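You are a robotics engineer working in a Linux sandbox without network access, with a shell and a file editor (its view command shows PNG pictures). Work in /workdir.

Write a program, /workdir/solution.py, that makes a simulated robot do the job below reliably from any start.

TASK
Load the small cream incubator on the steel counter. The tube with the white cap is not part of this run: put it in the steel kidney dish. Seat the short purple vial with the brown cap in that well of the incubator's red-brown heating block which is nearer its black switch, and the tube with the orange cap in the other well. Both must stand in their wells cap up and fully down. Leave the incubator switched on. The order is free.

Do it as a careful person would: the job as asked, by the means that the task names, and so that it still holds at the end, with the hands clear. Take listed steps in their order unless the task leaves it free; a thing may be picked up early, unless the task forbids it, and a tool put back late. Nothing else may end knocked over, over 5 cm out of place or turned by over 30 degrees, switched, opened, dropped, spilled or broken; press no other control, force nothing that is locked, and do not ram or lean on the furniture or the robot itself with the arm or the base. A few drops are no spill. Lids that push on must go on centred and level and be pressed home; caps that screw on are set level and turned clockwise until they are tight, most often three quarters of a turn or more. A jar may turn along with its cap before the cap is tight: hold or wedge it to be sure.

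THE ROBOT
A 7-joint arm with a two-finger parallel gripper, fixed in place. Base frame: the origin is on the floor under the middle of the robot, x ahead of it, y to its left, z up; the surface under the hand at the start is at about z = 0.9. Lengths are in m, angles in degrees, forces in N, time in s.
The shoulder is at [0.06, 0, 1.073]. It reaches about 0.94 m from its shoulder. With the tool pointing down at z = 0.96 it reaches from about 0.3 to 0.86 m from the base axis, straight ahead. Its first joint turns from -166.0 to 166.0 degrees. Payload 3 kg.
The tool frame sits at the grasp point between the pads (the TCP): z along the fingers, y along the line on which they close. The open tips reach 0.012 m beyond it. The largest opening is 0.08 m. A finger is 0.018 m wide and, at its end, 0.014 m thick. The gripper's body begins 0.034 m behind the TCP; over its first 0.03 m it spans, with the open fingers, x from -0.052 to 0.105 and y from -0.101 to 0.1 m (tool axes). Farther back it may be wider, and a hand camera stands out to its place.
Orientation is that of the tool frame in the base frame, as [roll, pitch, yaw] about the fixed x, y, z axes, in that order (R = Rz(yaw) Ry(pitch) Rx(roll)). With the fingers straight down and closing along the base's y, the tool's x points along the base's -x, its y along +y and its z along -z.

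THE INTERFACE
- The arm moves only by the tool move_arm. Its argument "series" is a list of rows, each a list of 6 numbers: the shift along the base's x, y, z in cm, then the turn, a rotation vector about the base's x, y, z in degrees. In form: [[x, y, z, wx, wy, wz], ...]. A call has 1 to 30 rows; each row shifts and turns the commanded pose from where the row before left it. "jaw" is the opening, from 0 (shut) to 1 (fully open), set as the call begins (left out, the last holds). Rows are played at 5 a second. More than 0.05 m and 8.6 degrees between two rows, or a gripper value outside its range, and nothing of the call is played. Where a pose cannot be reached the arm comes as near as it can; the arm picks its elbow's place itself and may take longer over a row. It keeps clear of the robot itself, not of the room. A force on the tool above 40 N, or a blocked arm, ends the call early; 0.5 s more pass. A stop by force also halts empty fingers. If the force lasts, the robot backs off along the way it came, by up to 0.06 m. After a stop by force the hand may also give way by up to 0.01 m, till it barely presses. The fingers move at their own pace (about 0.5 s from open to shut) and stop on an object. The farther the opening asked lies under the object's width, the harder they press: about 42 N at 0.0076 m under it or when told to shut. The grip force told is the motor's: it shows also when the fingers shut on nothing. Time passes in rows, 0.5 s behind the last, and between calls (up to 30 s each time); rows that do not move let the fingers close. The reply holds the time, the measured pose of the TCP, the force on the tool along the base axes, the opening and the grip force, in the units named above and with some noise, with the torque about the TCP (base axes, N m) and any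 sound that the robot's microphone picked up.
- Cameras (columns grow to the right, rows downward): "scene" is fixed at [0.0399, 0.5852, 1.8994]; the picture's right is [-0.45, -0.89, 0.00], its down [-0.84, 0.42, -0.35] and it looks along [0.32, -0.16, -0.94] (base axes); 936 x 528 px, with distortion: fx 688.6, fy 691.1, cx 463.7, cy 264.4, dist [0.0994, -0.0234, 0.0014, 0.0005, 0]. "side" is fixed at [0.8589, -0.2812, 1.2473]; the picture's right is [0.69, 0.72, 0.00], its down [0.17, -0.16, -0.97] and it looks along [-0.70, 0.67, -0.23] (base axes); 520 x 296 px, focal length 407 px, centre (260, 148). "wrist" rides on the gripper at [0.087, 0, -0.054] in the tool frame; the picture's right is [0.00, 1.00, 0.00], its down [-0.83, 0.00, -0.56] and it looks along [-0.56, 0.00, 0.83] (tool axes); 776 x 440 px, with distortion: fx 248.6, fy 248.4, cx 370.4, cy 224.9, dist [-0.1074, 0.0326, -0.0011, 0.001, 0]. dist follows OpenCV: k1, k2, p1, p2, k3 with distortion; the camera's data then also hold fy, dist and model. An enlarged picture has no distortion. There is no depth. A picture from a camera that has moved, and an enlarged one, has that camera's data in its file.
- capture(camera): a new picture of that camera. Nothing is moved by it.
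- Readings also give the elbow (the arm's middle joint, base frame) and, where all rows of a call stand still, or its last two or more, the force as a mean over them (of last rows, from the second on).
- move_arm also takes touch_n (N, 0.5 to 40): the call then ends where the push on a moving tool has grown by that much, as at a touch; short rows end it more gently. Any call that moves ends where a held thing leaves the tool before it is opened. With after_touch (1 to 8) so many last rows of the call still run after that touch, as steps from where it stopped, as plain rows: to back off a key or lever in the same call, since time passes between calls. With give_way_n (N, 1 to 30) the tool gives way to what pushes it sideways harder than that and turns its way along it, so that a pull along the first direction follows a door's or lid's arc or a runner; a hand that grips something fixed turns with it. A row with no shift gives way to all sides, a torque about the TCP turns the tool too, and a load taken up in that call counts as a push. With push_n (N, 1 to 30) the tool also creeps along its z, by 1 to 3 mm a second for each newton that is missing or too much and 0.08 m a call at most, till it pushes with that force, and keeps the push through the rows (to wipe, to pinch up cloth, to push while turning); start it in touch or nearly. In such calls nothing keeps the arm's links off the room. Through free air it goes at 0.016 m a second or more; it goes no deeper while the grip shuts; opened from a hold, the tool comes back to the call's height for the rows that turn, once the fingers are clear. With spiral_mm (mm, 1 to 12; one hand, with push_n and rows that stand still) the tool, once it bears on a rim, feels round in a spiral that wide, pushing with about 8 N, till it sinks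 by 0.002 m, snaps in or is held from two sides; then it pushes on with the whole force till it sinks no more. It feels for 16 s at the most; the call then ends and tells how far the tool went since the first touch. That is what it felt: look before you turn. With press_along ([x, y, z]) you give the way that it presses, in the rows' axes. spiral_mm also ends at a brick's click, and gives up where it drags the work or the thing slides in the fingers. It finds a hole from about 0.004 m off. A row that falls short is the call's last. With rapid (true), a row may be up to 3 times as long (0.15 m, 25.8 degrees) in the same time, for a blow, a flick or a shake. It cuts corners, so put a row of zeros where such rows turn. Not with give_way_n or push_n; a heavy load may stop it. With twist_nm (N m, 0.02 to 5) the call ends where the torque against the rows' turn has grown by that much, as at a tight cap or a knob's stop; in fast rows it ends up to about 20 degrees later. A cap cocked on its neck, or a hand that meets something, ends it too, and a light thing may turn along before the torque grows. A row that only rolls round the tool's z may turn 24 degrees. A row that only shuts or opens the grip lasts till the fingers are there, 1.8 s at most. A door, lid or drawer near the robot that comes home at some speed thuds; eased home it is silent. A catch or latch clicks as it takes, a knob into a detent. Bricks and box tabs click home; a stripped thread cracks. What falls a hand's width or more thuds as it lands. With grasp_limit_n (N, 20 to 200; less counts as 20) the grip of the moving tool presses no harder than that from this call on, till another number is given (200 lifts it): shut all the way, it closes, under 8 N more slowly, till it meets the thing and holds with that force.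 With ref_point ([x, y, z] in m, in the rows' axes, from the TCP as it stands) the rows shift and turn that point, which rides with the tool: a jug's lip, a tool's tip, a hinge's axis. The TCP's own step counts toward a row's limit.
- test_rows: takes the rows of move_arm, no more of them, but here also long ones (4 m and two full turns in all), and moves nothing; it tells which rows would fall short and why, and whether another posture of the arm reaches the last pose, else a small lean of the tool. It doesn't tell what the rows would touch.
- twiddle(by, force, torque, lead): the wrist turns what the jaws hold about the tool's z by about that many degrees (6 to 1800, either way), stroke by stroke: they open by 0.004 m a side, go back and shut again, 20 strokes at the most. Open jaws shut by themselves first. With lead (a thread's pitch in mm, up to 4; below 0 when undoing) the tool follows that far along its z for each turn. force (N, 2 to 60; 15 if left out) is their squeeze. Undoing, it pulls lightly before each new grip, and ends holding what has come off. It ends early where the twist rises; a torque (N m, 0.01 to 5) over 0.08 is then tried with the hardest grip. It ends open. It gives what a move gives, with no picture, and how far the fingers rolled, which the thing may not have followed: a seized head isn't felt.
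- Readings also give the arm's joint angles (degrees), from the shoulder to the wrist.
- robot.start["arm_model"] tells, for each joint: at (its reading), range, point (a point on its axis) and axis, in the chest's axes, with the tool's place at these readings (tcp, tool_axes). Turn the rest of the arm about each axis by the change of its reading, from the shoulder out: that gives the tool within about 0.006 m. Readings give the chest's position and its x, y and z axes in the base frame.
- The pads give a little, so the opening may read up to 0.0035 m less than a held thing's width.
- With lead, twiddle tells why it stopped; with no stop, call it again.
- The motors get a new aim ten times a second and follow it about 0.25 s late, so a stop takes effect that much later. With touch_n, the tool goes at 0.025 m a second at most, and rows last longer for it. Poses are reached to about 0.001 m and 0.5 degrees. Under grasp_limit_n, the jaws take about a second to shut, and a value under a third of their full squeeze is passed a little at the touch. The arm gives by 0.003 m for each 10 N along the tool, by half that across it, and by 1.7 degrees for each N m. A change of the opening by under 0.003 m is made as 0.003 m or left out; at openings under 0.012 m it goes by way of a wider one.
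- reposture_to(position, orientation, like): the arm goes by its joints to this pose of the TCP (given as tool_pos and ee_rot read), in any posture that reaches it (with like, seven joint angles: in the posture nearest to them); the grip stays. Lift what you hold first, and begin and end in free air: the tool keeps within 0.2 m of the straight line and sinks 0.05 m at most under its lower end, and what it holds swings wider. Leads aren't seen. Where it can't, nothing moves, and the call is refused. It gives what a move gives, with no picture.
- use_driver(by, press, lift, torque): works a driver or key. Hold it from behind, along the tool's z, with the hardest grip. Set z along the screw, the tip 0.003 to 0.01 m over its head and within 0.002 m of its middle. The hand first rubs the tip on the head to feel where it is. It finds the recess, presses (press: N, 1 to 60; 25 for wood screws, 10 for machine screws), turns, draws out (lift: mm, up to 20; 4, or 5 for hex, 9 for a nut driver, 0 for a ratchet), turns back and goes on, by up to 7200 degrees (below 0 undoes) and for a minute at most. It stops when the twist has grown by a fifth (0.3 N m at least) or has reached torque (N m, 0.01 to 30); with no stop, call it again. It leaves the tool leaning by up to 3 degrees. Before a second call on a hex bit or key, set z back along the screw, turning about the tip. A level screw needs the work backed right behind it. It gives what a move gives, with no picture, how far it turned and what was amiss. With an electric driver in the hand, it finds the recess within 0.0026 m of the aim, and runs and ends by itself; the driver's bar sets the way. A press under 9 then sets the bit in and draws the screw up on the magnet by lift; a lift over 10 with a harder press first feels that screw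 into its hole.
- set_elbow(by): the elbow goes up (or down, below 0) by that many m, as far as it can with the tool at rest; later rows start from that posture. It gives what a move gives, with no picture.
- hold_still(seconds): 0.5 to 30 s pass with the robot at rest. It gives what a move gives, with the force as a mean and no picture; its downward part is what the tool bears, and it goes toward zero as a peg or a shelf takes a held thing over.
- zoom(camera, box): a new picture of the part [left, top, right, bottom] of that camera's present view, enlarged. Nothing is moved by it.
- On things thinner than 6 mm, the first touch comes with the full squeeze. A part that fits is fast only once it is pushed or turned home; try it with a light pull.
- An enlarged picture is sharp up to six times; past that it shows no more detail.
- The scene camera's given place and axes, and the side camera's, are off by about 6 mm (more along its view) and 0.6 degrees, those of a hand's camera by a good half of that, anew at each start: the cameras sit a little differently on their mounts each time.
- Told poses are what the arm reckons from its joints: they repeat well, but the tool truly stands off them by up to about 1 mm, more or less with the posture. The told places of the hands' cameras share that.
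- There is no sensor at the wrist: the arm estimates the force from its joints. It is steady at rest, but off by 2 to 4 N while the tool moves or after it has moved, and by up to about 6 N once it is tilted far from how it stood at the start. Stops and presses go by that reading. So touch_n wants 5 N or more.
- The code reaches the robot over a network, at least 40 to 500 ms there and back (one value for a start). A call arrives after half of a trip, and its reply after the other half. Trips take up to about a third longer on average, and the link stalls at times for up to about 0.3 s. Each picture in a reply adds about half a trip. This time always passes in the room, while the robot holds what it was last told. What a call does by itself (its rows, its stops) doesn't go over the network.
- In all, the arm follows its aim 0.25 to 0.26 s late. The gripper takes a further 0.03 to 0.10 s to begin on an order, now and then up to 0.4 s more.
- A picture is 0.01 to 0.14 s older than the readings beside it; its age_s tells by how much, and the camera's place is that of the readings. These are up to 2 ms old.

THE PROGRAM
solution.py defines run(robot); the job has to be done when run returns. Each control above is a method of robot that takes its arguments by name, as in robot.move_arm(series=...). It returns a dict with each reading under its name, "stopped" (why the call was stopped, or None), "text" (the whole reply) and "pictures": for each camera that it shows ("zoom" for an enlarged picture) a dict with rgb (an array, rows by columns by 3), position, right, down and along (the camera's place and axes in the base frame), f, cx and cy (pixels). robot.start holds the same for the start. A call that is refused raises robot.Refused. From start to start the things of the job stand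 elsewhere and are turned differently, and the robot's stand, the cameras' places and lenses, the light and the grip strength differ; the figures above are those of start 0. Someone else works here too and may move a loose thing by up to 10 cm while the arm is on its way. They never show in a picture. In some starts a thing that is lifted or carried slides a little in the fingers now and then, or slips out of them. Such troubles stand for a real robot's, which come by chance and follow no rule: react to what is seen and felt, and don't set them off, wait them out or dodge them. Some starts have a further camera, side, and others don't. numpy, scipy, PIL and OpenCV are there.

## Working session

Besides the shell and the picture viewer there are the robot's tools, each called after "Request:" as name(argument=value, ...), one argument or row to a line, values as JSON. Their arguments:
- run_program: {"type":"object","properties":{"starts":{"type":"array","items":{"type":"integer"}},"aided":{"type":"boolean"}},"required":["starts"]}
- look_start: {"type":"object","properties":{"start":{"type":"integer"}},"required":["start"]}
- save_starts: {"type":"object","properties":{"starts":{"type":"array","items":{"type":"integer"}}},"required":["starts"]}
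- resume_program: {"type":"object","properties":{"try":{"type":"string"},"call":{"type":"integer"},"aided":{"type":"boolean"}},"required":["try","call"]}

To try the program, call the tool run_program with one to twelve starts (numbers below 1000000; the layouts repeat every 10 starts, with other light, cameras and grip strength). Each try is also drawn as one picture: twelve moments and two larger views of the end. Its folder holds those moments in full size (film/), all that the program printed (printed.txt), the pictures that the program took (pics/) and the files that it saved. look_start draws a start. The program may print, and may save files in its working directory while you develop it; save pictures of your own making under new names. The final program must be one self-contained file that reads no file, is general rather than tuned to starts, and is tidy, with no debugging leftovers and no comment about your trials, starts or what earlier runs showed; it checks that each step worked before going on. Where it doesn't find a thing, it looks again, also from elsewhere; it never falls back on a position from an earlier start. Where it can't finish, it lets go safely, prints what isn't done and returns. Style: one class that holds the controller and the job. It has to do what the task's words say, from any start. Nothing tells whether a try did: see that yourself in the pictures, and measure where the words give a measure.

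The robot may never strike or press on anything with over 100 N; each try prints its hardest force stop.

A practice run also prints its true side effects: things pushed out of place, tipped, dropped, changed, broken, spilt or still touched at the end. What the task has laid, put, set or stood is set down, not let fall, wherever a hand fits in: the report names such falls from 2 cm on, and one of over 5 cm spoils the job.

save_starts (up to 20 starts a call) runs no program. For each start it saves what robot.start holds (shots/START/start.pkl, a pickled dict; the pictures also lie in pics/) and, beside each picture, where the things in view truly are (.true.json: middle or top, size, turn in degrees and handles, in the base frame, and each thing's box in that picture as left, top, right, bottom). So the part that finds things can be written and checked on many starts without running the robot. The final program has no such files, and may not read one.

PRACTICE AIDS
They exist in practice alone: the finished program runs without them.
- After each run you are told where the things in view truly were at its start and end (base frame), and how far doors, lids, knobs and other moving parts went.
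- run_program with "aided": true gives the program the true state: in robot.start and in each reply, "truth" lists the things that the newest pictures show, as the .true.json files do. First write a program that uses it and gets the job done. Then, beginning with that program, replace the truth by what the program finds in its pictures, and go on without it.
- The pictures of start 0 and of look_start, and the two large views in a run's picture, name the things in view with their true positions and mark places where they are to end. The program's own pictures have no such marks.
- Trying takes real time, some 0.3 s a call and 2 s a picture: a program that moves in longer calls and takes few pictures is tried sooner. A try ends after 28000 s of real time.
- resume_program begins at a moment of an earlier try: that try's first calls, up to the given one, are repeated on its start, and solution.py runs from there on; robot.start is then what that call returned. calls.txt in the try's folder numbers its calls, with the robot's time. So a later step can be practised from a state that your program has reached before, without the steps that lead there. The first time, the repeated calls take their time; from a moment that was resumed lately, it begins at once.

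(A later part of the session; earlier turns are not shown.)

Request:
run_program(
  starts=[9],
  aided=true,
)

```text
start 9: the program ran to its end; ended at 175 s after 129 calls; force stops 0; side effects: none; picture: runs/008_start9/film.png
truly, at the start (base frame, m): counterweight tube middle [0.283, 0.743, 0.956], turned -135.0 degrees; kidney dish middle [0.324, 0.383, 0.921], turned 97.0 degrees; spore test vial middle [0.218, 0.615, 0.926], turned -146.0 degrees; incubator left well top [0.269, 0.764, 0.92], turned -45.0 degrees; cell fluid tube middle [0.141, 0.509, 0.908], turned -45.0 degrees; incubator right well top [0.312, 0.722, 0.92], turned -45.0 degrees; incubator switch middle [0.217, 0.74, 0.953], turned to -12.0 degrees (shut -12.0, open 12.0); autoclave program dial middle [-0.033, 0.724, 1.155], turned to 0.0 degrees (shut 0.0, open 140.0); autoclave start key middle [-0.019, 0.721, 1.065], slid to -0.0 (shut 0.0, open 0.003); autoclave stop key middle [-0.019, 0.721, 1.03], slid to -0.0 (shut 0.0, open 0.003); autoclave lock lever middle [-0.114, 0.774, 1.115], turned to 0.0 degrees (shut 0.0, open 90.0); autoclave switch middle [-0.02, 0.72, 0.971], turned to 12.0 degrees (shut -12.0, open 12.0)
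truly, at the end (base frame, m): counterweight tube middle [0.339, 0.385, 0.912], turned -173.0 degrees; kidney dish middle [0.324, 0.383, 0.921], turned 97.0 degrees; spore test vial middle [0.269, 0.764, 0.946], turned -127.0 degrees; incubator left well top [0.269, 0.764, 0.92], turned -45.0 degrees; cell fluid tube middle [0.311, 0.722, 0.96], turned 138.0 degrees; incubator right well top [0.312, 0.722, 0.92], turned -45.0 degrees; incubator switch middle [0.217, 0.741, 0.953], turned to 12.0 degrees (shut -12.0, open 12.0); sealing time slider middle [0.472, 0.713, 1.008], slid to 0.012 (shut 0.0, open 0.024); spore incubator middle [0.275, 0.728, 0.924], turned -45.0 degrees; autoclave program dial middle [-0.033, 0.724, 1.155], turned to 0.0 degrees (shut 0.0, open 140.0); autoclave start key middle [-0.019, 0.721, 1.065], slid to -0.0 (shut 0.0, open 0.003); autoclave stop key middle [-0.019, 0.721, 1.03], slid to -0.0 (shut 0.0, open 0.003); sealer arm middle [0.614, 0.588, 1.048], turned to -24.0 degrees (shut -24.0, open 0.0); autoclave switch middle [-0.02, 0.72, 0.971], turned to 12.0 degrees (shut -12.0, open 12.0); heat sealer middle [0.539, 0.553, 0.95], turned -45.0 degrees; autoclave lock lever middle [-0.114, 0.774, 1.115], turned to 0.0 degrees (shut 0.0, open 90.0)
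truly, parts that move: incubator switch turns from -12 (shut) to 12 (open) degrees: -12 at the start, -12 to 12 on the way, 12 at the end; autoclave program dial turns from 0 (shut) to 140 (open) degrees: 0 at the start, 0 to 0 on the way, 0 at the end; autoclave start key slides from 0 (shut) to 3 (open) mm: -0 at the start, -0 to -0 on the way, -0 at the end; autoclave stop key slides from 0 (shut) to 3 (open) mm: -0 at the start, -0 to -0 on the way, -0 at the end; autoclave lock lever turns from 0 (shut) to 90 (open) degrees: 0 at the start, 0 to 0 on the way, 0 at the end; autoclave switch turns from -12 (shut) to 12 (open) degrees: 12 at the start, 12 to 12 on the way, 12 at the end; sealing time slider slides from 0 (shut) to 24 (open) mm: 12 at the start, 12 to 12 on the way, 12 at the end; sealer arm turns from -24 (shut) to 0 (open) degrees: -24 at the start, -24 to -24 on the way, -24 at the end
Setback: the tube with the orange cap slipped out of the fingers.
```

```bash
cd /workdir; grep -v "  pic" runs/008_start9/log.txt | cut -c1-190
```

```text
[2] 5.1 move_arm 20 {} [-31.8 -24.9 197.1] [  0  10 -18] gap 0.08 q [42, 23, 37, 94, -18, 48, 39]  
[2] 5.1 look [0] True
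[6] 10.2 move_arm 13 {} [-38.   11.9 152.2] [100   9 -18] gap 0.08 q [36, 33, 49, 94, -35, 47, -49]  
[6] 10.2 look [100] True
[10] 15.7 move_arm 16 {} [-61.5 -21.1 167. ] [180   9 -18] gap 0.08 q [18, 34, 67, 101, -44, 50, -125]  
[10] 15.7 look [180] True
[14] 21.9 move_arm 19 {} [-57.2 -22.6 169.9] [ 50  17 -31] gap 0.08 q [34, 18, 41, 113, -29, 20, 0]  
[14] 21.9 look [50] True
[18] 25.7 move_arm 8 {} [-162.4  -62.1  266.6] [60  0  0] gap 0.08 q [25, 7, 53, 99, -6, 76, -26]  
[18] 25.7 look True
[22] 30.8 move_arm 14 {} [-212.3 -322.6  266.6] [60  0  0] gap 0.08 q [14, -22, 31, 124, 12, 76, -65]  
[22] 30.8 look True
[26] 37.1 move_arm 20 {} [-15.8   1.6 187.6] [ 60  10 -17] gap 0.08 q [40, 32, 43, 87, -27, 51, -16]  
[29] 39.8 move_arm 2 {'jaw': 0.45} [-15.3   1.4 188.3] [ 60  10 -17] gap 0.0359 q [40, 31, 43, 87, -27, 51, -16]  
[31] 42.4 move_arm 7 {} [ 15.3   4.9 116.3] [90  0  0] gap 0.0359 q [55, 55, 40, 50, -32, 83, -51]  
[33] 44.0 move_arm 1 {} [ 16.1   5.7 116. ] [90  0  0] gap 0.0359 q [55, 56, 39, 49, -32, 83, -51]  
[34] 47.1 move_arm 3 {'touch_n': 8} [15.1  5.5 61.8] [90  0  0] gap 0.0359 q [53, 57, 39, 56, -32, 76, -50]  
[35] 48.5 move_arm 2 {'jaw': 0.0} [15.1  5.3 61.8] [90  0  0] gap 0.0157 q [53, 57, 39, 56, -32, 76, -50]  
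[36] 49.8 move_arm 2 {} [14.8  5.2 81.7] [90  0  0] gap 0.0157 q [53, 56, 39, 54, -32, 79, -50]  
[40] 56.0 move_arm 19 {} [-197.1 -288.1   72.6] [52  0  0] gap 0.0158 q [8, -6, 46, 139, 6, 45, -48]  
[43] 58.1 move_arm 1 {} [-196.9 -287.9   72.5] [52  0  0] gap 0.0158 q [8, -6, 46, 139, 6, 45, -47]  
[44] 61.5 move_arm 4 {'touch_n': 6} [-196.9 -287.9   17.9] [52  0  0] gap 0.0158 q [7, 3, 46, 142, -3, 36, -41] stopped in row 4: the force on the tool changed by as much a 
[45] 63.3 move_arm 2 {'jaw': 0.248} [-196.9 -288.1   18.1] [52  0  0] gap 0.0199 q [7, 3, 46, 142, -3, 36, -41]  
[46] 64.8 move_arm 3 {} [-197.3 -288.4   72.8] [52  0  0] gap 0.0203 q [8, -6, 46, 139, 7, 45, -48]  
[48] 66.9 move_arm 4 {} [-186.7 -268.6  147.5] [60  0  0] gap 0.0203 q [11, -12, 44, 132, 9, 57, -56]  
[52] 73.0 move_arm 18 {} [-13.6  25.7 154.8] [60  0  0] gap 0.0203 q [55, 50, 40, 54, -30, 84, -19]  
[54] 74.8 move_arm 2 {'jaw': 0.0} [-13.4  26.  154.3] [60  0  0] gap 0.0 q [56, 50, 40, 54, -30, 84, -19]  
[56] 77.1 move_arm 4 {} [-18.5  50.6  86.5] [90  0  0] gap 0.0 q [55, 55, 42, 57, -34, 78, -45]  
[57] 78.1 move_arm 1 {} [-17.7  49.7  84.4] [90  0  0] gap 0.0 q [55, 55, 42, 58, -34, 78, -44]  
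[58] 80.1 move_arm 2 {'touch_n': 12} [-17.5  50.   70.2] [90  0  0] gap 0.0 q [54, 56, 44, 58, -36, 77, -44] stopped in row 2: the force on the tool changed by as much a click
[59] 81.5 move_arm 2 {} [-18.3  50.1  99.3] [90  0  0] gap 0.0 q [55, 55, 44, 56, -35, 80, -45]  
[61] 83.3 move_arm 3 {} [-29.8  29.8 154.2] [90  0  0] gap 0.0 q [51, 48, 46, 60, -32, 83, -45]  
[64] 86.3 move_arm 6 {} [-119.9  -19.   160.8] [90  0  0] gap 0.0 q [32, 27, 54, 96, -23, 69, -44]  
[68] 89.7 move_arm 4 {} [-121.3  -38.3  102.3] [90  0  0] gap 0.0 q [30, 28, 52, 103, -25, 61, -43]  
[69] 91.1 move_arm 2 {'jaw': 0.45} [-121.5  -38.1  101.5] [90  0  0] gap 0.036 q [31, 28, 52, 103, -25, 62, -43]  
[71] 92.7 move_arm 1 {} [-120.8  -39.2  101.7] [90  0  0] gap 0.036 q [30, 28, 52, 103, -25, 61, -44]  
[72] 95.7 move_arm 3 {'touch_n': 8} [-120.8  -39.3   45.2] [90  0  0] gap 0.036 q [32, 32, 49, 105, -29, 56, -42]  
[73] 97.3 move_arm 2 {'jaw': 0.0} [-120.7  -39.6   45.5] [90  0  0] gap 0.0157 q [32, 32, 49, 105, -29, 56, -42]  
[74] 98.6 move_arm 2 {} [-120.6  -39.7   65.6] [90  0  0] gap 0.0157 q [32, 31, 50, 105, -27, 57, -42]  
[77] 102.5 move_arm 10 {} [ 21.5  29.2 107.5] [110   0   0] gap 0.0157 q [62, 65, 40, 31, -36, 90, -73]  
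[79] 104.0 move_arm 1 {} [ 21.1  29.5 107.6] [110   0   0] gap 0.0157 q [62, 65, 40, 32, -36, 90, -73]  
[80] 106.9 move_arm 3 {'touch_n': 6} [20.7 29.7 65.8] [110   0   0] gap 0.0156 q [58, 64, 41, 43, -36, 82, -70] stopped in row 3: the force on the tool changed by as much a 
[81] 108.4 move_arm 2 {'jaw': 0.4} [21.4 29.  65.9] [110   0   0] gap 0.0316 q [58, 64, 41, 42, -36, 82, -70]  
[82] 110.0 move_arm 3 {} [ 19.7  28.9 119.3] [110   1   0] gap 0.0316 q [64, 66, 38, 26, -34, 92, -74]  
[84] 112.2 move_arm 4 {} [-28.9  26.  174.3] [120  10 -18] gap 0.0316 q [33, 40, 58, 87, -43, 54, -66]  
[88] 117.2 move_arm 13 {} [-260.   -42.1  142.9] [120   0   0] gap 0.0316 q [-15, 19, 102, 126, -22, 60, -66]  
[92] 122.4 move_arm 14 {} [-263.8  -59.6   71.3] [180   0 -45] gap 0.0316 q [-31, 10, 116, 145, -93, 34, -63]  
[93] 123.9 move_arm 2 {'jaw': 0.45} [-264.   -59.4   71.3] [180   0 -45] gap 0.0356 q [-31, 10, 116, 145, -92, 34, -63]  
[95] 125.4 move_arm 1 {} [-264.   -59.4   71.3] [180   0 -45] gap 0.0356 q [-31, 10, 116, 145, -92, 34, -63]  
[96] 128.4 move_arm 3 {'touch_n': 8} [-264.8  -60.    16.3] [180   0 -45] gap 0.0356 q [-33, -9, 116, 143, -99, 20, -47]  
[97] 129.9 move_arm 2 {'jaw': 0.0} [-264.8  -60.    16.2] [180   0 -45] gap 0.016 q [-33, -9, 116, 143, -99, 20, -47]  
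[98] 131.2 move_arm 2 {} [-264.9  -59.5   36.2] [180   0 -45] gap 0.016 q [-31, -2, 114, 144, -96, 25, -53]  
[101] 134.9 move_arm 30 {} [-214.7  -53.7   50.8] [131   0 -30] gap 0.0 q [-42, -8, 121, 140, -40, 14, -59] stopped in row 9: the held thing left the tool; the commande 
[102] 136.3 move_arm 2 {'jaw': 0.263} [-214.6  -53.6   50.4] [131   0 -30] gap 0.021 q [-42, -9, 121, 140, -40, 14, -59]  
[103] 137.9 move_arm 3 {} [-214.8  -53.7  100.6] [131   0 -30] gap 0.021 q [-38, 3, 118, 138, -47, 26, -57]  
[105] 140.3 move_arm 6 {} [-214.7  -39.   173.4] [120   0   0] gap 0.021 q [-30, -4, 110, 116, 5, 62, -88]  
[109] 144.7 move_arm 10 {} [-217.6  -44.1   71.6] [153 -20 -40] gap 0.021 q [-26, -14, 112, 133, -53, 37, -66]  
[110] 146.1 move_arm 2 {'jaw': 0.45} [-217.8  -43.8   71.6] [153 -20 -41] gap 0.036 q [-25, -15, 112, 133, -53, 37, -66]  
[112] 147.7 move_arm 1 {} [-218.4  -44.4   71.5] [153 -20 -40] gap 0.036 q [-26, -14, 112, 133, -53, 37, -67]  
[113] 150.7 move_arm 3 {'touch_n': 8} [-218.1  -44.3   15.4] [153 -21 -40] gap 0.036 q [-35, -23, 121, 133, -51, 30, -62]  
[114] 152.2 move_arm 2 {'jaw': 0.0} [-218.   -44.5   15.4] [153 -21 -40] gap 0.016 q [-34, -24, 121, 133, -51, 30, -62]  
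[115] 153.5 move_arm 2 {} [-218.4  -44.3   35.6] [153 -21 -40] gap 0.016 q [-32, -20, 119, 133, -52, 33, -64]  
[118] 161.1 move_arm 28 {} [ 14.9 -35.4 115.9] [ 40  29 -35] gap 0.016 q [-79, -32, 147, 99, 77, 21, -72]  
[120] 162.7 move_arm 1 {} [ 15.6 -34.2 115.6] [ 40  29 -34] gap 0.016 q [-77, -33, 145, 99, 78, 22, -72]  
[121] 165.7 move_arm 3 {'touch_n': 6} [ 15.3 -34.8  73.6] [ 40  29 -34] gap 0.016 q [-74, -39, 140, 98, 89, 24, -79] stopped in row 3: the force on the tool changed by as much a 
[122] 167.2 move_arm 2 {'jaw': 0.4} [ 15.4 -34.7  73.6] [ 40  29 -35] gap 0.032 q [-74, -39, 140, 98, 89, 24, -79]  
[123] 168.7 move_arm 3 {} [ 15.4 -34.6 128.3] [ 40  29 -34] gap 0.032 q [-70, -35, 135, 99, 81, 27, -71]  
[125] 171.0 move_arm 5 {} [ -3.7 -40.2 193. ] [ 30   9 -18] gap 0.032 q [-61, -40, 116, 88, 45, 57, -28]  
[129] 175.2 move_arm 9 {} [-127.9 -116.7  286.2] [30  0  0] gap 0.032 q [-41, -23, 97, 94, 23, 84, -21]  
```

Request:
run_program(
  starts=[20,21,22,23,24,25,26,27,28],
  aided=true,
)

```text
start 20: the program ran to its end; ended at 137 s after 113 calls; force stops 0; side effects: none; picture: runs/009_start20/film.png
truly, at the start (base frame, m): counterweight tube middle [0.283, 0.672, 0.956], turned -135.0 degrees; kidney dish middle [0.391, 0.233, 0.921], turned 178.0 degrees; spore test vial middle [0.298, 0.53, 0.926], turned 121.0 degrees; incubator left well top [0.269, 0.694, 0.92], turned -45.0 degrees; cell fluid tube middle [0.141, 0.438, 0.908], turned -45.0 degrees; incubator right well top [0.312, 0.651, 0.92], turned -45.0 degrees; incubator switch middle [0.217, 0.669, 0.953], turned to -12.0 degrees (shut -12.0, open 12.0); dryer door middle [0.774, 0.044, 1.06], turned to 0.0 degrees (shut 0.0, open 105.0);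 sealer arm middle [0.614, 0.517, 1.048], turned to -24.0 degrees (shut -24.0, open 0.0)
truly, at the end (base frame, m): counterweight tube middle [0.392, 0.254, 0.912], turned -92.0 degrees; kidney dish middle [0.391, 0.234, 0.921], turned 178.0 degrees; spore test vial middle [0.269, 0.694, 0.946], turned 137.0 degrees; incubator left well top [0.269, 0.694, 0.92], turned -45.0 degrees; cell fluid tube middle [0.312, 0.651, 0.96], turned 175.0 degrees; incubator right well top [0.312, 0.651, 0.92], turned -45.0 degrees; incubator switch middle [0.217, 0.67, 0.953], turned to 12.0 degrees (shut -12.0, open 12.0); sealing time slider middle [0.472, 0.642, 1.008], slid to 0.012 (shut 0.0, open 0.024); spore incubator middle [0.276, 0.658, 0.924], turned -45.0 degrees; autoclave program dial middle [-0.032, 0.654, 1.155], turned to 0.0 degrees (shut 0.0, open 140.0); autoclave start key middle [-0.019, 0.65, 1.065], slid to -0.0 (shut 0.0, open 0.003); autoclave stop key middle [-0.019, 0.65, 1.03], slid to -0.0 (shut 0.0, open 0.003); sealer arm middle [0.614, 0.517, 1.048], turned to -24.0 degrees (shut -24.0, open 0.0); autoclave switch middle [-0.02, 0.649, 0.971], turned to 12.0 degrees (shut -12.0, open 12.0); heat sealer middle [0.539, 0.483, 0.95], turned -45.0 degrees; autoclave lock lever middle [-0.114, 0.704, 1.115], turned to 0.0 degrees (shut 0.0, open 90.0)
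truly, parts that move: incubator switch turns from -12 (shut) to 12 (open) degrees: -12 at the start, -12 to 12 on the way, 12 at the end; dryer door turns from 0 (shut) to 105 (open) degrees: 0 at the start, 0 to 0 on the way, 0 at the end; sealer arm turns from -24 (shut) to 0 (open) degrees: -24 at the start, -24 to -24 on the way, -24 at the end; sealing time slider slides from 0 (shut) to 24 (open) mm: 12 at the start, 12 to 12 on the way, 12 at the end; autoclave start key slides from 0 (shut) to 3 (open) mm: -0 at the start, -0 to -0 on the way, -0 at the end; autoclave stop key slides from 0 (shut) to 3 (open) mm: -0 at the start, -0 to -0 on the way, -0 at the end; autoclave program dial turns from 0 (shut) to 140 (open) degrees: 0 at the start, 0 to 0 on the way, 0 at the end; autoclave switch turns from -12 (shut) to 12 (open) degrees: 12 at the start, 12 to 12 on the way, 12 at the end

start 21: the program ran to its end; ended at 179 s after 113 calls; force stops 0; side effects: none; picture: runs/009_start21/film.png
truly, at the start (base frame, m): counterweight tube middle [0.248, 0.637, 0.956], turned -135.0 degrees; kidney dish middle [0.375, 0.173, 0.921], turned -161.0 degrees; spore test vial middle [0.141, 0.289, 0.926], turned 25.0 degrees; incubator left well top [0.234, 0.658, 0.92], turned -45.0 degrees; cell fluid tube middle [0.106, 0.403, 0.908], turned -45.0 degrees; incubator right well top [0.276, 0.616, 0.92], turned -45.0 degrees; incubator switch middle [0.181, 0.634, 0.953], turned to -12.0 degrees (shut -12.0, open 12.0); autoclave program dial middle [-0.068, 0.618, 1.155], turned to 0.0 degrees (shut 0.0, open 140.0); autoclave start key middle [-0.054, 0.615, 1.065], slid to -0.0 (shut 0.0, open 0.003); autoclave stop key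 middle [-0.054, 0.615, 1.03], slid to -0.0 (shut 0.0, open 0.003); autoclave lock lever middle [-0.149, 0.668, 1.115], turned to 0.0 degrees (shut 0.0, open 90.0); autoclave switch middle [-0.056, 0.613, 0.971], turned to 12.0 degrees (shut -12.0, open 12.0); spore incubator middle [0.24, 0.622, 0.924], turned -45.0 degrees
truly, at the end (base frame, m): counterweight tube middle [0.369, 0.188, 0.912], turned 109.0 degrees; kidney dish middle [0.374, 0.173, 0.921], turned -161.0 degrees; spore test vial middle [0.233, 0.658, 0.946], turned 53.0 degrees; incubator left well top [0.234, 0.658, 0.92], turned -45.0 degrees; cell fluid tube middle [0.276, 0.616, 0.96], turned 176.0 degrees; incubator right well top [0.276, 0.616, 0.92], turned -45.0 degrees; incubator switch middle [0.182, 0.635, 0.953], turned to 12.0 degrees (shut -12.0, open 12.0); sealing time slider middle [0.437, 0.607, 1.008], slid to 0.012 (shut 0.0, open 0.024); spore incubator middle [0.24, 0.622, 0.924], turned -45.0 degrees; autoclave program dial middle [-0.068, 0.618, 1.155], turned to 0.0 degrees (shut 0.0, open 140.0); autoclave start key middle [-0.054, 0.615, 1.065], slid to -0.0 (shut 0.0, open 0.003); autoclave stop key middle [-0.054, 0.615, 1.03], slid to -0.0 (shut 0.0, open 0.003); sealer arm middle [0.579, 0.482, 1.048], turned to -24.0 degrees (shut -24.0, open 0.0); autoclave switch middle [-0.056, 0.613, 0.971], turned to 12.0 degrees (shut -12.0, open 12.0); heat sealer middle [0.504, 0.447, 0.95], turned -45.0 degrees; autoclave lock lever middle [-0.149, 0.668, 1.115], turned to 0.0 degrees (shut 0.0, open 90.0)
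truly, parts that move: incubator switch turns from -12 (shut) to 12 (open) degrees: -12 at the start, -12 to 12 on the way, 12 at the end; autoclave program dial turns from 0 (shut) to 140 (open) degrees: 0 at the start, 0 to 0 on the way, 0 at the end; autoclave start key slides from 0 (shut) to 3 (open) mm: -0 at the start, -0 to -0 on the way, -0 at the end; autoclave stop key slides from 0 (shut) to 3 (open) mm: -0 at the start, -0 to -0 on the way, -0 at the end; autoclave lock lever turns from 0 (shut) to 90 (open) degrees: 0 at the start, 0 to 0 on the way, 0 at the end; autoclave switch turns from -12 (shut) to 12 (open) degrees: 12 at the start, 12 to 12 on the way, 12 at the end; sealing time slider slides from 0 (shut) to 24 (open) mm: 12 at the start, 12 to 12 on the way, 12 at the end; sealer arm turns from -24 (shut) to 0 (open) degrees: -24 at the start, -24 to -24 on the way, -24 at the end

start 22: the program ran to its end; ended at 229 s after 202 calls; force stops 0; side effects: none; picture: runs/009_start22/film.png
truly, at the start (base frame, m): counterweight tube middle [0.626, 0.375, 0.956], turned -180.0 degrees; kidney dish middle [0.397, 0.074, 0.921], turned -11.0 degrees; spore test vial middle [0.34, 0.197, 0.926], turned 93.0 degrees; incubator left well top [0.631, 0.4, 0.92], turned -90.0 degrees; cell fluid tube middle [0.36, 0.31, 0.908], turned -90.0 degrees; incubator right well top [0.631, 0.34, 0.92], turned -90.0 degrees; incubator switch middle [0.577, 0.42, 0.953], turned to -12.0 degrees (shut -12.0, open 12.0); sealer arm middle [0.75, 0.031, 1.048], turned to -24.0 degrees (shut -24.0, open 0.0); sealing time slider middle [0.738, 0.22, 1.008], slid to 0.012 (shut 0.0, open 0.024); heat sealer middle [0.673, 0.06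, 0.95], turned -90.0 degrees
truly, at the end (base frame, m): counterweight tube middle [0.394, 0.058, 0.912], turned 79.0 degrees; kidney dish middle [0.397, 0.073, 0.921], turned -10.0 degrees; spore test vial middle [0.63, 0.399, 0.946], turned 113.0 degrees; incubator left well top [0.631, 0.4, 0.92], turned -90.0 degrees; cell fluid tube middle [0.491, 0.373, 0.908], turned -130.0 degrees; incubator right well top [0.631, 0.34, 0.92], turned -90.0 degrees; incubator switch middle [0.578, 0.42, 0.953], turned to 12.0 degrees (shut -12.0, open 12.0); sealing time slider middle [0.738, 0.22, 1.008], slid to 0.012 (shut 0.0, open 0.024); spore incubator middle [0.61, 0.37, 0.924], turned -90.0 degrees; sealer arm middle [0.75, 0.031, 1.048], turned to -24.0 degrees (shut -24.0, open 0.0); heat sealer middle [0.673, 0.06, 0.95], turned -90.0 degrees; autoclave program dial middle [0.389, 0.585, 1.155], turned to 0.0 degrees (shut 0.0, open 140.0); autoclave start key middle [0.397, 0.573, 1.065], slid to -0.0 (shut 0.0, open 0.003); autoclave stop key middle [0.397, 0.573, 1.03], slid to -0.0 (shut 0.0, open 0.003); autoclave switch middle [0.395, 0.573, 0.971], turned to 12.0 degrees (shut -12.0, open 12.0); spore incubator cord middle [0.84, 0.386, 0.928]
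truly, parts that move: incubator switch turns from -12 (shut) to 12 (open) degrees: -12 at the start, -12 to 12 on the way, 12 at the end; sealer arm turns from -24 (shut) to 0 (open) degrees: -24 at the start, -24 to -24 on the way, -24 at the end; sealing time slider slides from 0 (shut) to 24 (open) mm: 12 at the start, 12 to 12 on the way, 12 at the end; autoclave start key slides from 0 (shut) to 3 (open) mm: -0 at the start, -0 to -0 on the way, -0 at the end; autoclave stop key slides from 0 (shut) to 3 (open) mm: -0 at the start, -0 to -0 on the way, -0 at the end; autoclave program dial turns from 0 (shut) to 140 (open) degrees: 0 at the start, 0 to 0 on the way, 0 at the end; autoclave switch turns from -12 (shut) to 12 (open) degrees: 12 at the start, 12 to 12 on the way, 12 at the end; indicator drawer slides from 0 (shut) to 460 (open) mm: 0 at the start, 0 to 0 on the way, 0 at the end
Setback: the tube with the orange cap slipped out of the fingers.
Setback: no way to take the tube with the orange cap.
Setback: no way to take the tube with the orange cap.
Setback: no way to take the tube with the orange cap.
Setback: no way to take the tube with the orange cap.

start 23: the program ran to its end; ended at 166 s after 148 calls; force stops 0; side effects: none; picture: runs/009_start23/film.png
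truly, at the start (base frame, m): counterweight tube middle [0.726, 0.275, 0.956], turned -180.0 degrees; kidney dish middle [0.44, -0.141, 0.921], turned 88.0 degrees; spore test vial middle [0.416, 0.177, 0.926], turned 39.0 degrees; incubator left well top [0.731, 0.3, 0.92], turned -90.0 degrees; cell fluid tube middle [0.46, 0.21, 0.908], turned -90.0 degrees; incubator right well top [0.731, 0.24, 0.92], turned -90.0 degrees; incubator switch middle [0.676, 0.32, 0.953], turned to -12.0 degrees (shut -12.0, open 12.0); autoclave program dial middle [0.489, 0.485, 1.155], turned to 0.0 degrees (shut 0.0, open 140.0); autoclave lock lever middle [0.467, 0.578, 1.115], turned to 0.0 degrees (shut 0.0, open 90.0); autoclave start key middle [0.496, 0.473, 1.065], slid to -0.0 (shut 0.0, open 0.003); autoclave stop key middle [0.496, 0.473, 1.03], slid to -0.0 (shut 0.0, open 0.003); autoclave switch middle [0.495, 0.473, 0.971], turned to 12.0 degrees (shut -12.0, open 12.0); autoclave door middle [0.494, 0.723, 1.09], turned to 0.0 degrees (shut 0.0, open 105.0)
truly, at the end (base frame, m): counterweight tube middle [0.607, 0.039, 0.908], turned -5.0 degrees; kidney dish middle [0.44, -0.141, 0.921], turned 88.0 degrees; spore test vial middle [0.731, 0.3, 0.946], turned 68.0 degrees; incubator left well top [0.731, 0.3, 0.92], turned -90.0 degrees; cell fluid tube middle [0.73, 0.24, 0.96], turned 131.0 degrees; incubator right well top [0.731, 0.24, 0.92], turned -90.0 degrees; incubator switch middle [0.678, 0.32, 0.953], turned to 12.0 degrees (shut -12.0, open 12.0); spore incubator middle [0.71, 0.27, 0.924], turned -90.0 degrees; sealing time slider middle [0.838, 0.12, 1.008], slid to 0.012 (shut 0.0, open 0.024); autoclave program dial middle [0.489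, 0.485, 1.155], turned to 0.0 degrees (shut 0.0, open 140.0); autoclave start key middle [0.496, 0.473, 1.065], slid to -0.0 (shut 0.0, open 0.003); autoclave stop key middle [0.496, 0.473, 1.03], slid to -0.0 (shut 0.0, open 0.003); sealer arm middle [0.85, -0.069, 1.048], turned to -24.0 degrees (shut -24.0, open 0.0); autoclave switch middle [0.495, 0.473, 0.971], turned to 12.0 degrees (shut -12.0, open 12.0); heat sealer middle [0.773, -0.04, 0.95], turned -90.0 degrees; autoclave lock lever middle [0.467, 0.578, 1.115], turned to 0.0 degrees (shut 0.0, open 90.0)
truly, parts that move: incubator switch turns from -12 (shut) to 12 (open) degrees: -12 at the start, -12 to 12 on the way, 12 at the end; autoclave program dial turns from 0 (shut) to 140 (open) degrees: 0 at the start, 0 to 0 on the way, 0 at the end; autoclave lock lever turns from 0 (shut) to 90 (open) degrees: 0 at the start, 0 to 0 on the way, 0 at the end; autoclave start key slides from 0 (shut) to 3 (open) mm: -0 at the start, -0 to -0 on the way, -0 at the end; autoclave stop key slides from 0 (shut) to 3 (open) mm: -0 at the start, -0 to -0 on the way, -0 at the end; autoclave switch turns from -12 (shut) to 12 (open) degrees: 12 at the start, 12 to 12 on the way, 12 at the end; autoclave door turns from 0 (shut) to 105 (open) degrees: 0 at the start, 0 to 0 on the way, 0 at the end; sealing time slider slides from 0 (shut) to 24 (open) mm: 12 at the start, 12 to 12 on the way, 12 at the end
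Setback: the tube with the white cap slipped out of the fingers.
Setback: no way to take the tube with the white cap.
Setback: no way to take the tube with the white cap.
Setback: no way to take the tube with the white cap.
Setback: no way to take the tube with the white cap.
Setback: no way to take the tube with the white cap.
Setback: no way to take the tube with the white cap.
Setback: no way to take the tube with the white cap.

start 24: the program ran to its end; ended at 134 s after 132 calls; force stops 0; side effects: none; picture: runs/009_start24/film.png
truly, at the start (base frame, m): counterweight tube middle [0.626, 0.375, 0.956], turned -180.0 degrees; kidney dish middle [0.412, 0.133, 0.921], turned -77.0 degrees; spore test vial middle [0.33, 0.365, 0.926], turned 175.0 degrees; incubator left well top [0.631, 0.4, 0.92], turned -90.0 degrees; cell fluid tube middle [0.36, 0.31, 0.908], turned -90.0 degrees; incubator right well top [0.631, 0.34, 0.92], turned -90.0 degrees; incubator switch middle [0.576, 0.42, 0.953], turned to -12.0 degrees (shut -12.0, open 12.0); autoclave program dial middle [0.389, 0.585, 1.155], turned to 0.0 degrees (shut 0.0, open 140.0); autoclave start key middle [0.396, 0.573, 1.065], slid to -0.0 (shut 0.0, open 0.003); autoclave stop key middle [0.396, 0.573, 1.03], slid to -0.0 (shut 0.0, open 0.003); autoclave switch middle [0.395, 0.573, 0.971], turned to 12.0 degrees (shut -12.0, open 12.0); autoclave lock lever middle [0.367, 0.678, 1.115], turned to 0.0 degrees (shut 0.0, open 90.0)
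truly, at the end (base frame, m): counterweight tube middle [0.396, 0.129, 0.912], turned 13.0 degrees; kidney dish middle [0.411, 0.133, 0.921], turned -77.0 degrees; spore test vial middle [0.631, 0.4, 0.946], turned -169.0 degrees; incubator left well top [0.631, 0.4, 0.92], turned -90.0 degrees; cell fluid tube middle [0.632, 0.341, 0.96], turned 139.0 degrees; incubator right well top [0.631, 0.34, 0.92], turned -90.0 degrees; incubator switch middle [0.578, 0.42, 0.953], turned to 12.0 degrees (shut -12.0, open 12.0); sealing time slider middle [0.738, 0.22, 1.008], slid to 0.012 (shut 0.0, open 0.024); spore incubator middle [0.61, 0.37, 0.924], turned -90.0 degrees; autoclave program dial middle [0.389, 0.585, 1.155], turned to 0.0 degrees (shut 0.0, open 140.0); sealer arm middle [0.75, 0.031, 1.048], turned to -24.0 degrees (shut -24.0, open 0.0); autoclave start key middle [0.396, 0.573, 1.065], slid to -0.0 (shut 0.0, open 0.003); autoclave stop key middle [0.396, 0.573, 1.03], slid to -0.0 (shut 0.0, open 0.003); heat sealer middle [0.673, 0.06, 0.95], turned -90.0 degrees; autoclave switch middle [0.395, 0.573, 0.971], turned to 12.0 degrees (shut -12.0, open 12.0)
truly, parts that move: incubator switch turns from -12 (shut) to 12 (open) degrees: -12 at the start, -12 to 12 on the way, 12 at the end; autoclave program dial turns from 0 (shut) to 140 (open) degrees: 0 at the start, 0 to 0 on the way, 0 at the end; autoclave start key slides from 0 (shut) to 3 (open) mm: -0 at the start, -0 to -0 on the way, -0 at the end; autoclave stop key slides from 0 (shut) to 3 (open) mm: -0 at the start, -0 to -0 on the way, -0 at the end; autoclave switch turns from -12 (shut) to 12 (open) degrees: 12 at the start, 12 to 12 on the way, 12 at the end; autoclave lock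 lever turns from 0 (shut) to 90 (open) degrees: 0 at the start, 0 to 0 on the way, 0 at the end; sealing time slider slides from 0 (shut) to 24 (open) mm: 12 at the start, 12 to 12 on the way, 12 at the end; sealer arm turns from -24 (shut) to 0 (open) degrees: -24 at the start, -24 to -24 on the way, -24 at the end
Setback: the purple vial slipped out of the fingers.

start 25: the program ran to its end; ended at 175 s after 161 calls; force stops 0; side effects: none; picture: runs/009_start25/film.png
truly, at the start (base frame, m): counterweight tube middle [0.626, 0.325, 0.956], turned -180.0 degrees; kidney dish middle [0.407, -0.06, 0.921], turned 54.0 degrees; spore test vial middle [0.373, 0.353, 0.926], turned 125.0 degrees; incubator left well top [0.631, 0.35, 0.92], turned -90.0 degrees; cell fluid tube middle [0.36, 0.26, 0.908], turned -90.0 degrees; incubator right well top [0.631, 0.29, 0.92], turned -90.0 degrees; incubator switch middle [0.577, 0.37, 0.953], turned to -12.0 degrees (shut -12.0, open 12.0); autoclave program dial middle [0.389, 0.535, 1.155], turned to 0.0 degrees (shut 0.0, open 140.0); autoclave start key middle [0.397, 0.523, 1.065], slid to -0.0 (shut 0.0, open 0.003); autoclave stop key middle [0.397, 0.523, 1.03], slid to -0.0 (shut 0.0, open 0.003); autoclave lock lever middle [0.367, 0.628, 1.115], turned to 0.0 degrees (shut 0.0, open 90.0); autoclave switch middle [0.395, 0.523, 0.971], turned to 12.0 degrees (shut -12.0, open 12.0)
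truly, at the end (base frame, m): counterweight tube middle [0.419, -0.069, 0.912], turned 144.0 degrees; kidney dish middle [0.407, -0.06, 0.921], turned 54.0 degrees; spore test vial middle [0.631, 0.351, 0.946], turned 143.0 degrees; incubator left well top [0.631, 0.35, 0.92], turned -90.0 degrees; cell fluid tube middle [0.632, 0.288, 0.96], turned 150.0 degrees; incubator right well top [0.631, 0.29, 0.92], turned -90.0 degrees; incubator switch middle [0.578, 0.37, 0.953], turned to 12.0 degrees (shut -12.0, open 12.0); spore incubator middle [0.61, 0.32, 0.924], turned -90.0 degrees; sealing time slider middle [0.738, 0.17, 1.008], slid to 0.012 (shut 0.0, open 0.024); autoclave program dial middle [0.389, 0.535, 1.155], turned to 0.0 degrees (shut 0.0, open 140.0); autoclave start key middle [0.397, 0.523, 1.065], slid to -0.0 (shut 0.0, open 0.003); autoclave stop key middle [0.397, 0.523, 1.03], slid to -0.0 (shut 0.0, open 0.003); sealer arm middle [0.75, -0.019, 1.048], turned to -24.0 degrees (shut -24.0, open 0.0); autoclave switch middle [0.395, 0.523, 0.971], turned to 12.0 degrees (shut -12.0, open 12.0); heat sealer middle [0.673, 0.01, 0.95], turned -90.0 degrees; autoclave lock lever middle [0.367, 0.628, 1.115], turned to 0.0 degrees (shut 0.0, open 90.0)
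truly, parts that move: incubator switch turns from -12 (shut) to 12 (open) degrees: -12 at the start, -12 to 12 on the way, 12 at the end; autoclave program dial turns from 0 (shut) to 140 (open) degrees: 0 at the start, 0 to 0 on the way, 0 at the end; autoclave start key slides from 0 (shut) to 3 (open) mm: -0 at the start, -0 to -0 on the way, -0 at the end; autoclave stop key slides from 0 (shut) to 3 (open) mm: -0 at the start, -0 to -0 on the way, -0 at the end; autoclave lock lever turns from 0 (shut) to 90 (open) degrees: 0 at the start, 0 to 0 on the way, 0 at the end; autoclave switch turns from -12 (shut) to 12 (open) degrees: 12 at the start, 12 to 12 on the way, 12 at the end; sealing time slider slides from 0 (shut) to 24 (open) mm: 12 at the start, 12 to 12 on the way, 12 at the end; sealer arm turns from -24 (shut) to 0 (open) degrees: -24 at the start, -24 to -24 on the way, -24 at the end

start 26: the program ran to its end; ended at 446 s after 403 calls; force stops 0; side effects: none; picture: runs/009_start26/film.png
truly, at the start (base frame, m): counterweight tube middle [0.676, 0.325, 0.956], turned -180.0 degrees; kidney dish middle [0.44, 0.073, 0.921], turned -59.0 degrees; spore test vial middle [0.496, 0.303, 0.926], turned -39.0 degrees; incubator left well top [0.681, 0.35, 0.92], turned -90.0 degrees; cell fluid tube middle [0.41, 0.26, 0.908], turned -90.0 degrees; incubator right well top [0.681, 0.29, 0.92], turned -90.0 degrees; incubator switch middle [0.626, 0.37, 0.953], turned to -12.0 degrees (shut -12.0, open 12.0); sealer arm middle [0.8, -0.019, 1.048], turned to -24.0 degrees (shut -24.0, open 0.0); sealing time slider middle [0.788, 0.17, 1.008], slid to 0.012 (shut 0.0, open 0.024)
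truly, at the end (base frame, m): counterweight tube middle [0.427, 0.064, 0.912], turned -149.0 degrees; kidney dish middle [0.44, 0.073, 0.921], turned -59.0 degrees; spore test vial middle [0.468, 0.337, 0.907], turned -69.0 degrees; incubator left well top [0.681, 0.35, 0.92], turned -90.0 degrees; cell fluid tube middle [0.47, 0.26, 0.908], turned -90.0 degrees; incubator right well top [0.681, 0.29, 0.92], turned -90.0 degrees; incubator switch middle [0.628, 0.37, 0.953], turned to 12.0 degrees (shut -12.0, open 12.0); sealing time slider middle [0.788, 0.17, 1.008], slid to 0.012 (shut 0.0, open 0.024); spore incubator middle [0.66, 0.32, 0.924], turned -90.0 degrees; sealer arm middle [0.8, -0.019, 1.048], turned to -24.0 degrees (shut -24.0, open 0.0); autoclave program dial middle [0.439, 0.535, 1.155], turned to 0.0 degrees (shut 0.0, open 140.0); autoclave start key middle [0.446, 0.523, 1.065], slid to -0.0 (shut 0.0, open 0.003); autoclave stop key middle [0.446, 0.523, 1.03], slid to -0.0 (shut 0.0, open 0.003); heat sealer middle [0.723, 0.01, 0.95], turned -90.0 degrees; autoclave switch middle [0.445, 0.523, 0.971], turned to 12.0 degrees (shut -12.0, open 12.0); spore incubator cord middle [0.89, 0.336, 0.928]
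truly, parts that move: incubator switch turns from -12 (shut) to 12 (open) degrees: -12 at the start, -12 to 12 on the way, 12 at the end; sealer arm turns from -24 (shut) to 0 (open) degrees: -24 at the start, -24 to -24 on the way, -24 at the end; sealing time slider slides from 0 (shut) to 24 (open) mm: 12 at the start, 12 to 12 on the way, 12 at the end; autoclave start key slides from 0 (shut) to 3 (open) mm: -0 at the start, -0 to -0 on the way, -0 at the end; autoclave stop key slides from 0 (shut) to 3 (open) mm: -0 at the start, -0 to -0 on the way, -0 at the end; autoclave program dial turns from 0 (shut) to 140 (open) degrees: 0 at the start, 0 to 0 on the way, 0 at the end; autoclave switch turns from -12 (shut) to 12 (open) degrees: 12 at the start, 12 to 12 on the way, 12 at the end; autoclave lock lever turns from 0 (shut) to 90 (open) degrees: 0 at the start, 0 to 0 on the way, 0 at the end
Setback: the purple vial slipped out of the fingers.
Setback: the purple vial slipped out of the fingers.
Setback: the purple vial slipped out of the fingers.
Setback: the tube with the orange cap slipped out of the fingers.

start 27: the program ran to its end; ended at 144 s after 113 calls; force stops 0; side effects: none; picture: runs/009_start27/film.png
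truly, at the start (base frame, m): counterweight tube middle [0.676, 0.325, 0.956], turned -180.0 degrees; kidney dish middle [0.454, 0.093, 0.921], turned 105.0 degrees; spore test vial middle [0.451, 0.36, 0.926], turned 132.0 degrees; incubator left well top [0.681, 0.35, 0.92], turned -90.0 degrees; cell fluid tube middle [0.41, 0.26, 0.908], turned -90.0 degrees; incubator right well top [0.681, 0.29, 0.92], turned -90.0 degrees; incubator switch middle [0.627, 0.37, 0.953], turned to -12.0 degrees (shut -12.0, open 12.0); sealer arm middle [0.8, -0.019, 1.048], turned to -24.0 degrees (shut -24.0, open 0.0); heat sealer middle [0.723, 0.01, 0.95], turned -90.0 degrees; dryer door middle [0.578, -0.466, 1.06], turned to 0.0 degrees (shut 0.0, open 105.0)
truly, at the end (base frame, m): counterweight tube middle [0.47, 0.096, 0.912], turned -165.0 degrees; kidney dish middle [0.455, 0.093, 0.921], turned 105.0 degrees; spore test vial middle [0.681, 0.35, 0.946], turned 162.0 degrees; incubator left well top [0.681, 0.35, 0.92], turned -90.0 degrees; cell fluid tube middle [0.681, 0.291, 0.96], turned 146.0 degrees; incubator right well top [0.681, 0.29, 0.92], turned -90.0 degrees; incubator switch middle [0.628, 0.37, 0.953], turned to 12.0 degrees (shut -12.0, open 12.0); sealing time slider middle [0.788, 0.17, 1.008], slid to 0.012 (shut 0.0, open 0.024); spore incubator middle [0.66, 0.32, 0.924], turned -90.0 degrees; autoclave program dial middle [0.439, 0.535, 1.155], turned to 0.0 degrees (shut 0.0, open 140.0); autoclave start key middle [0.447, 0.523, 1.065], slid to -0.0 (shut 0.0, open 0.003); autoclave stop key middle [0.447, 0.523, 1.03], slid to -0.0 (shut 0.0, open 0.003); sealer arm middle [0.8, -0.019, 1.048], turned to -24.0 degrees (shut -24.0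, open 0.0); autoclave switch middle [0.445, 0.523, 0.971], turned to 12.0 degrees (shut -12.0, open 12.0); heat sealer middle [0.723, 0.01, 0.95], turned -90.0 degrees; autoclave lock lever middle [0.417, 0.628, 1.115], turned to 0.0 degrees (shut 0.0, open 90.0)
truly, parts that move: incubator switch turns from -12 (shut) to 12 (open) degrees: -12 at the start, -12 to 12 on the way, 12 at the end; sealer arm turns from -24 (shut) to 0 (open) degrees: -24 at the start, -24 to -24 on the way, -24 at the end; dryer door turns from 0 (shut) to 105 (open) degrees: 0 at the start, 0 to 0 on the way, 0 at the end; sealing time slider slides from 0 (shut) to 24 (open) mm: 12 at the start, 12 to 12 on the way, 12 at the end; autoclave start key slides from 0 (shut) to 3 (open) mm: -0 at the start, -0 to -0 on the way, -0 at the end; autoclave stop key slides from 0 (shut) to 3 (open) mm: -0 at the start, -0 to -0 on the way, -0 at the end; autoclave program dial turns from 0 (shut) to 140 (open) degrees: 0 at the start, 0 to 0 on the way, 0 at the end; autoclave switch turns from -12 (shut) to 12 (open) degrees: 12 at the start, 12 to 12 on the way, 12 at the end

start 28: the program ran to its end; ended at 280 s after 243 calls; force stops 0; side effects: none; picture: runs/009_start28/film.png
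truly, at the start (base frame, m): counterweight tube middle [0.676, 0.325, 0.956], turned -180.0 degrees; kidney dish middle [0.442, 0.066, 0.921], turned 135.0 degrees; spore test vial middle [0.384, 0.385, 0.926], turned 154.0 degrees; incubator left well top [0.681, 0.35, 0.92], turned -90.0 degrees; cell fluid tube middle [0.41, 0.26, 0.908], turned -90.0 degrees; incubator right well top [0.681, 0.29, 0.92], turned -90.0 degrees; incubator switch middle [0.627, 0.37, 0.953], turned to -12.0 degrees (shut -12.0, open 12.0); sealer arm middle [0.8, -0.019, 1.048], turned to -24.0 degrees (shut -24.0, open 0.0); sealing time slider middle [0.788, 0.17, 1.008], slid to 0.012 (shut 0.0, open 0.024); spore incubator middle [0.66, 0.32, 0.924], turned -90.0 degrees; heat sealer middle [0.723, 0.01, 0.95], turned -90.0 degrees
truly, at the end (base frame, m): counterweight tube middle [0.452, 0.076, 0.912], turned -135.0 degrees; kidney dish middle [0.442, 0.066, 0.921], turned 135.0 degrees; spore test vial middle [0.681, 0.349, 0.946], turned -172.0 degrees; incubator left well top [0.681, 0.35, 0.92], turned -90.0 degrees; cell fluid tube middle [0.681, 0.291, 0.96], turned 121.0 degrees; incubator right well top [0.681, 0.29, 0.92], turned -90.0 degrees; incubator switch middle [0.627, 0.37, 0.953], turned to 12.0 degrees (shut -12.0, open 12.0); spore incubator middle [0.66, 0.32, 0.924], turned -90.0 degrees; sealing time slider middle [0.788, 0.17, 1.008], slid to 0.012 (shut 0.0, open 0.024); autoclave program dial middle [0.439, 0.535, 1.155], turned to 0.0 degrees (shut 0.0, open 140.0); autoclave start key middle [0.447, 0.523, 1.065], slid to -0.0 (shut 0.0, open 0.003); autoclave stop key middle [0.447, 0.523, 1.03], slid to -0.0 (shut 0.0, open 0.003); sealer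 arm middle [0.8, -0.019, 1.048], turned to -24.0 degrees (shut -24.0, open 0.0); autoclave switch middle [0.445, 0.523, 0.971], turned to 12.0 degrees (shut -12.0, open 12.0); heat sealer middle [0.723, 0.01, 0.95], turned -90.0 degrees; autoclave lock lever middle [0.417, 0.628, 1.115], turned to 0.0 degrees (shut 0.0, open 90.0)
truly, parts that move: incubator switch turns from -12 (shut) to 12 (open) degrees: -12 at the start, -12 to 12 on the way, 12 at the end; sealer arm turns from -24 (shut) to 0 (open) degrees: -24 at the start, -24 to -24 on the way, -24 at the end; sealing time slider slides from 0 (shut) to 24 (open) mm: 12 at the start, 12 to 12 on the way, 12 at the end; autoclave start key slides from 0 (shut) to 3 (open) mm: -0 at the start, -0 to -0 on the way, -0 at the end; autoclave stop key slides from 0 (shut) to 3 (open) mm: -0 at the start, -0 to -0 on the way, -0 at the end; autoclave program dial turns from 0 (shut) to 140 (open) degrees: 0 at the start, 0 to 0 on the way, 0 at the end; autoclave switch turns from -12 (shut) to 12 (open) degrees: 12 at the start, 12 to 12 on the way, 12 at the end; autoclave lock lever turns from 0 (shut) to 90 (open) degrees: 0 at the start, 0 to 0 on the way, 0 at the end
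Setback: the purple vial slipped out of the fingers.
Setback: the purple vial slipped out of the fingers.
Setback: the purple vial slipped out of the fingers.
Setback: the tube with the orange cap slipped out of the fingers.
```

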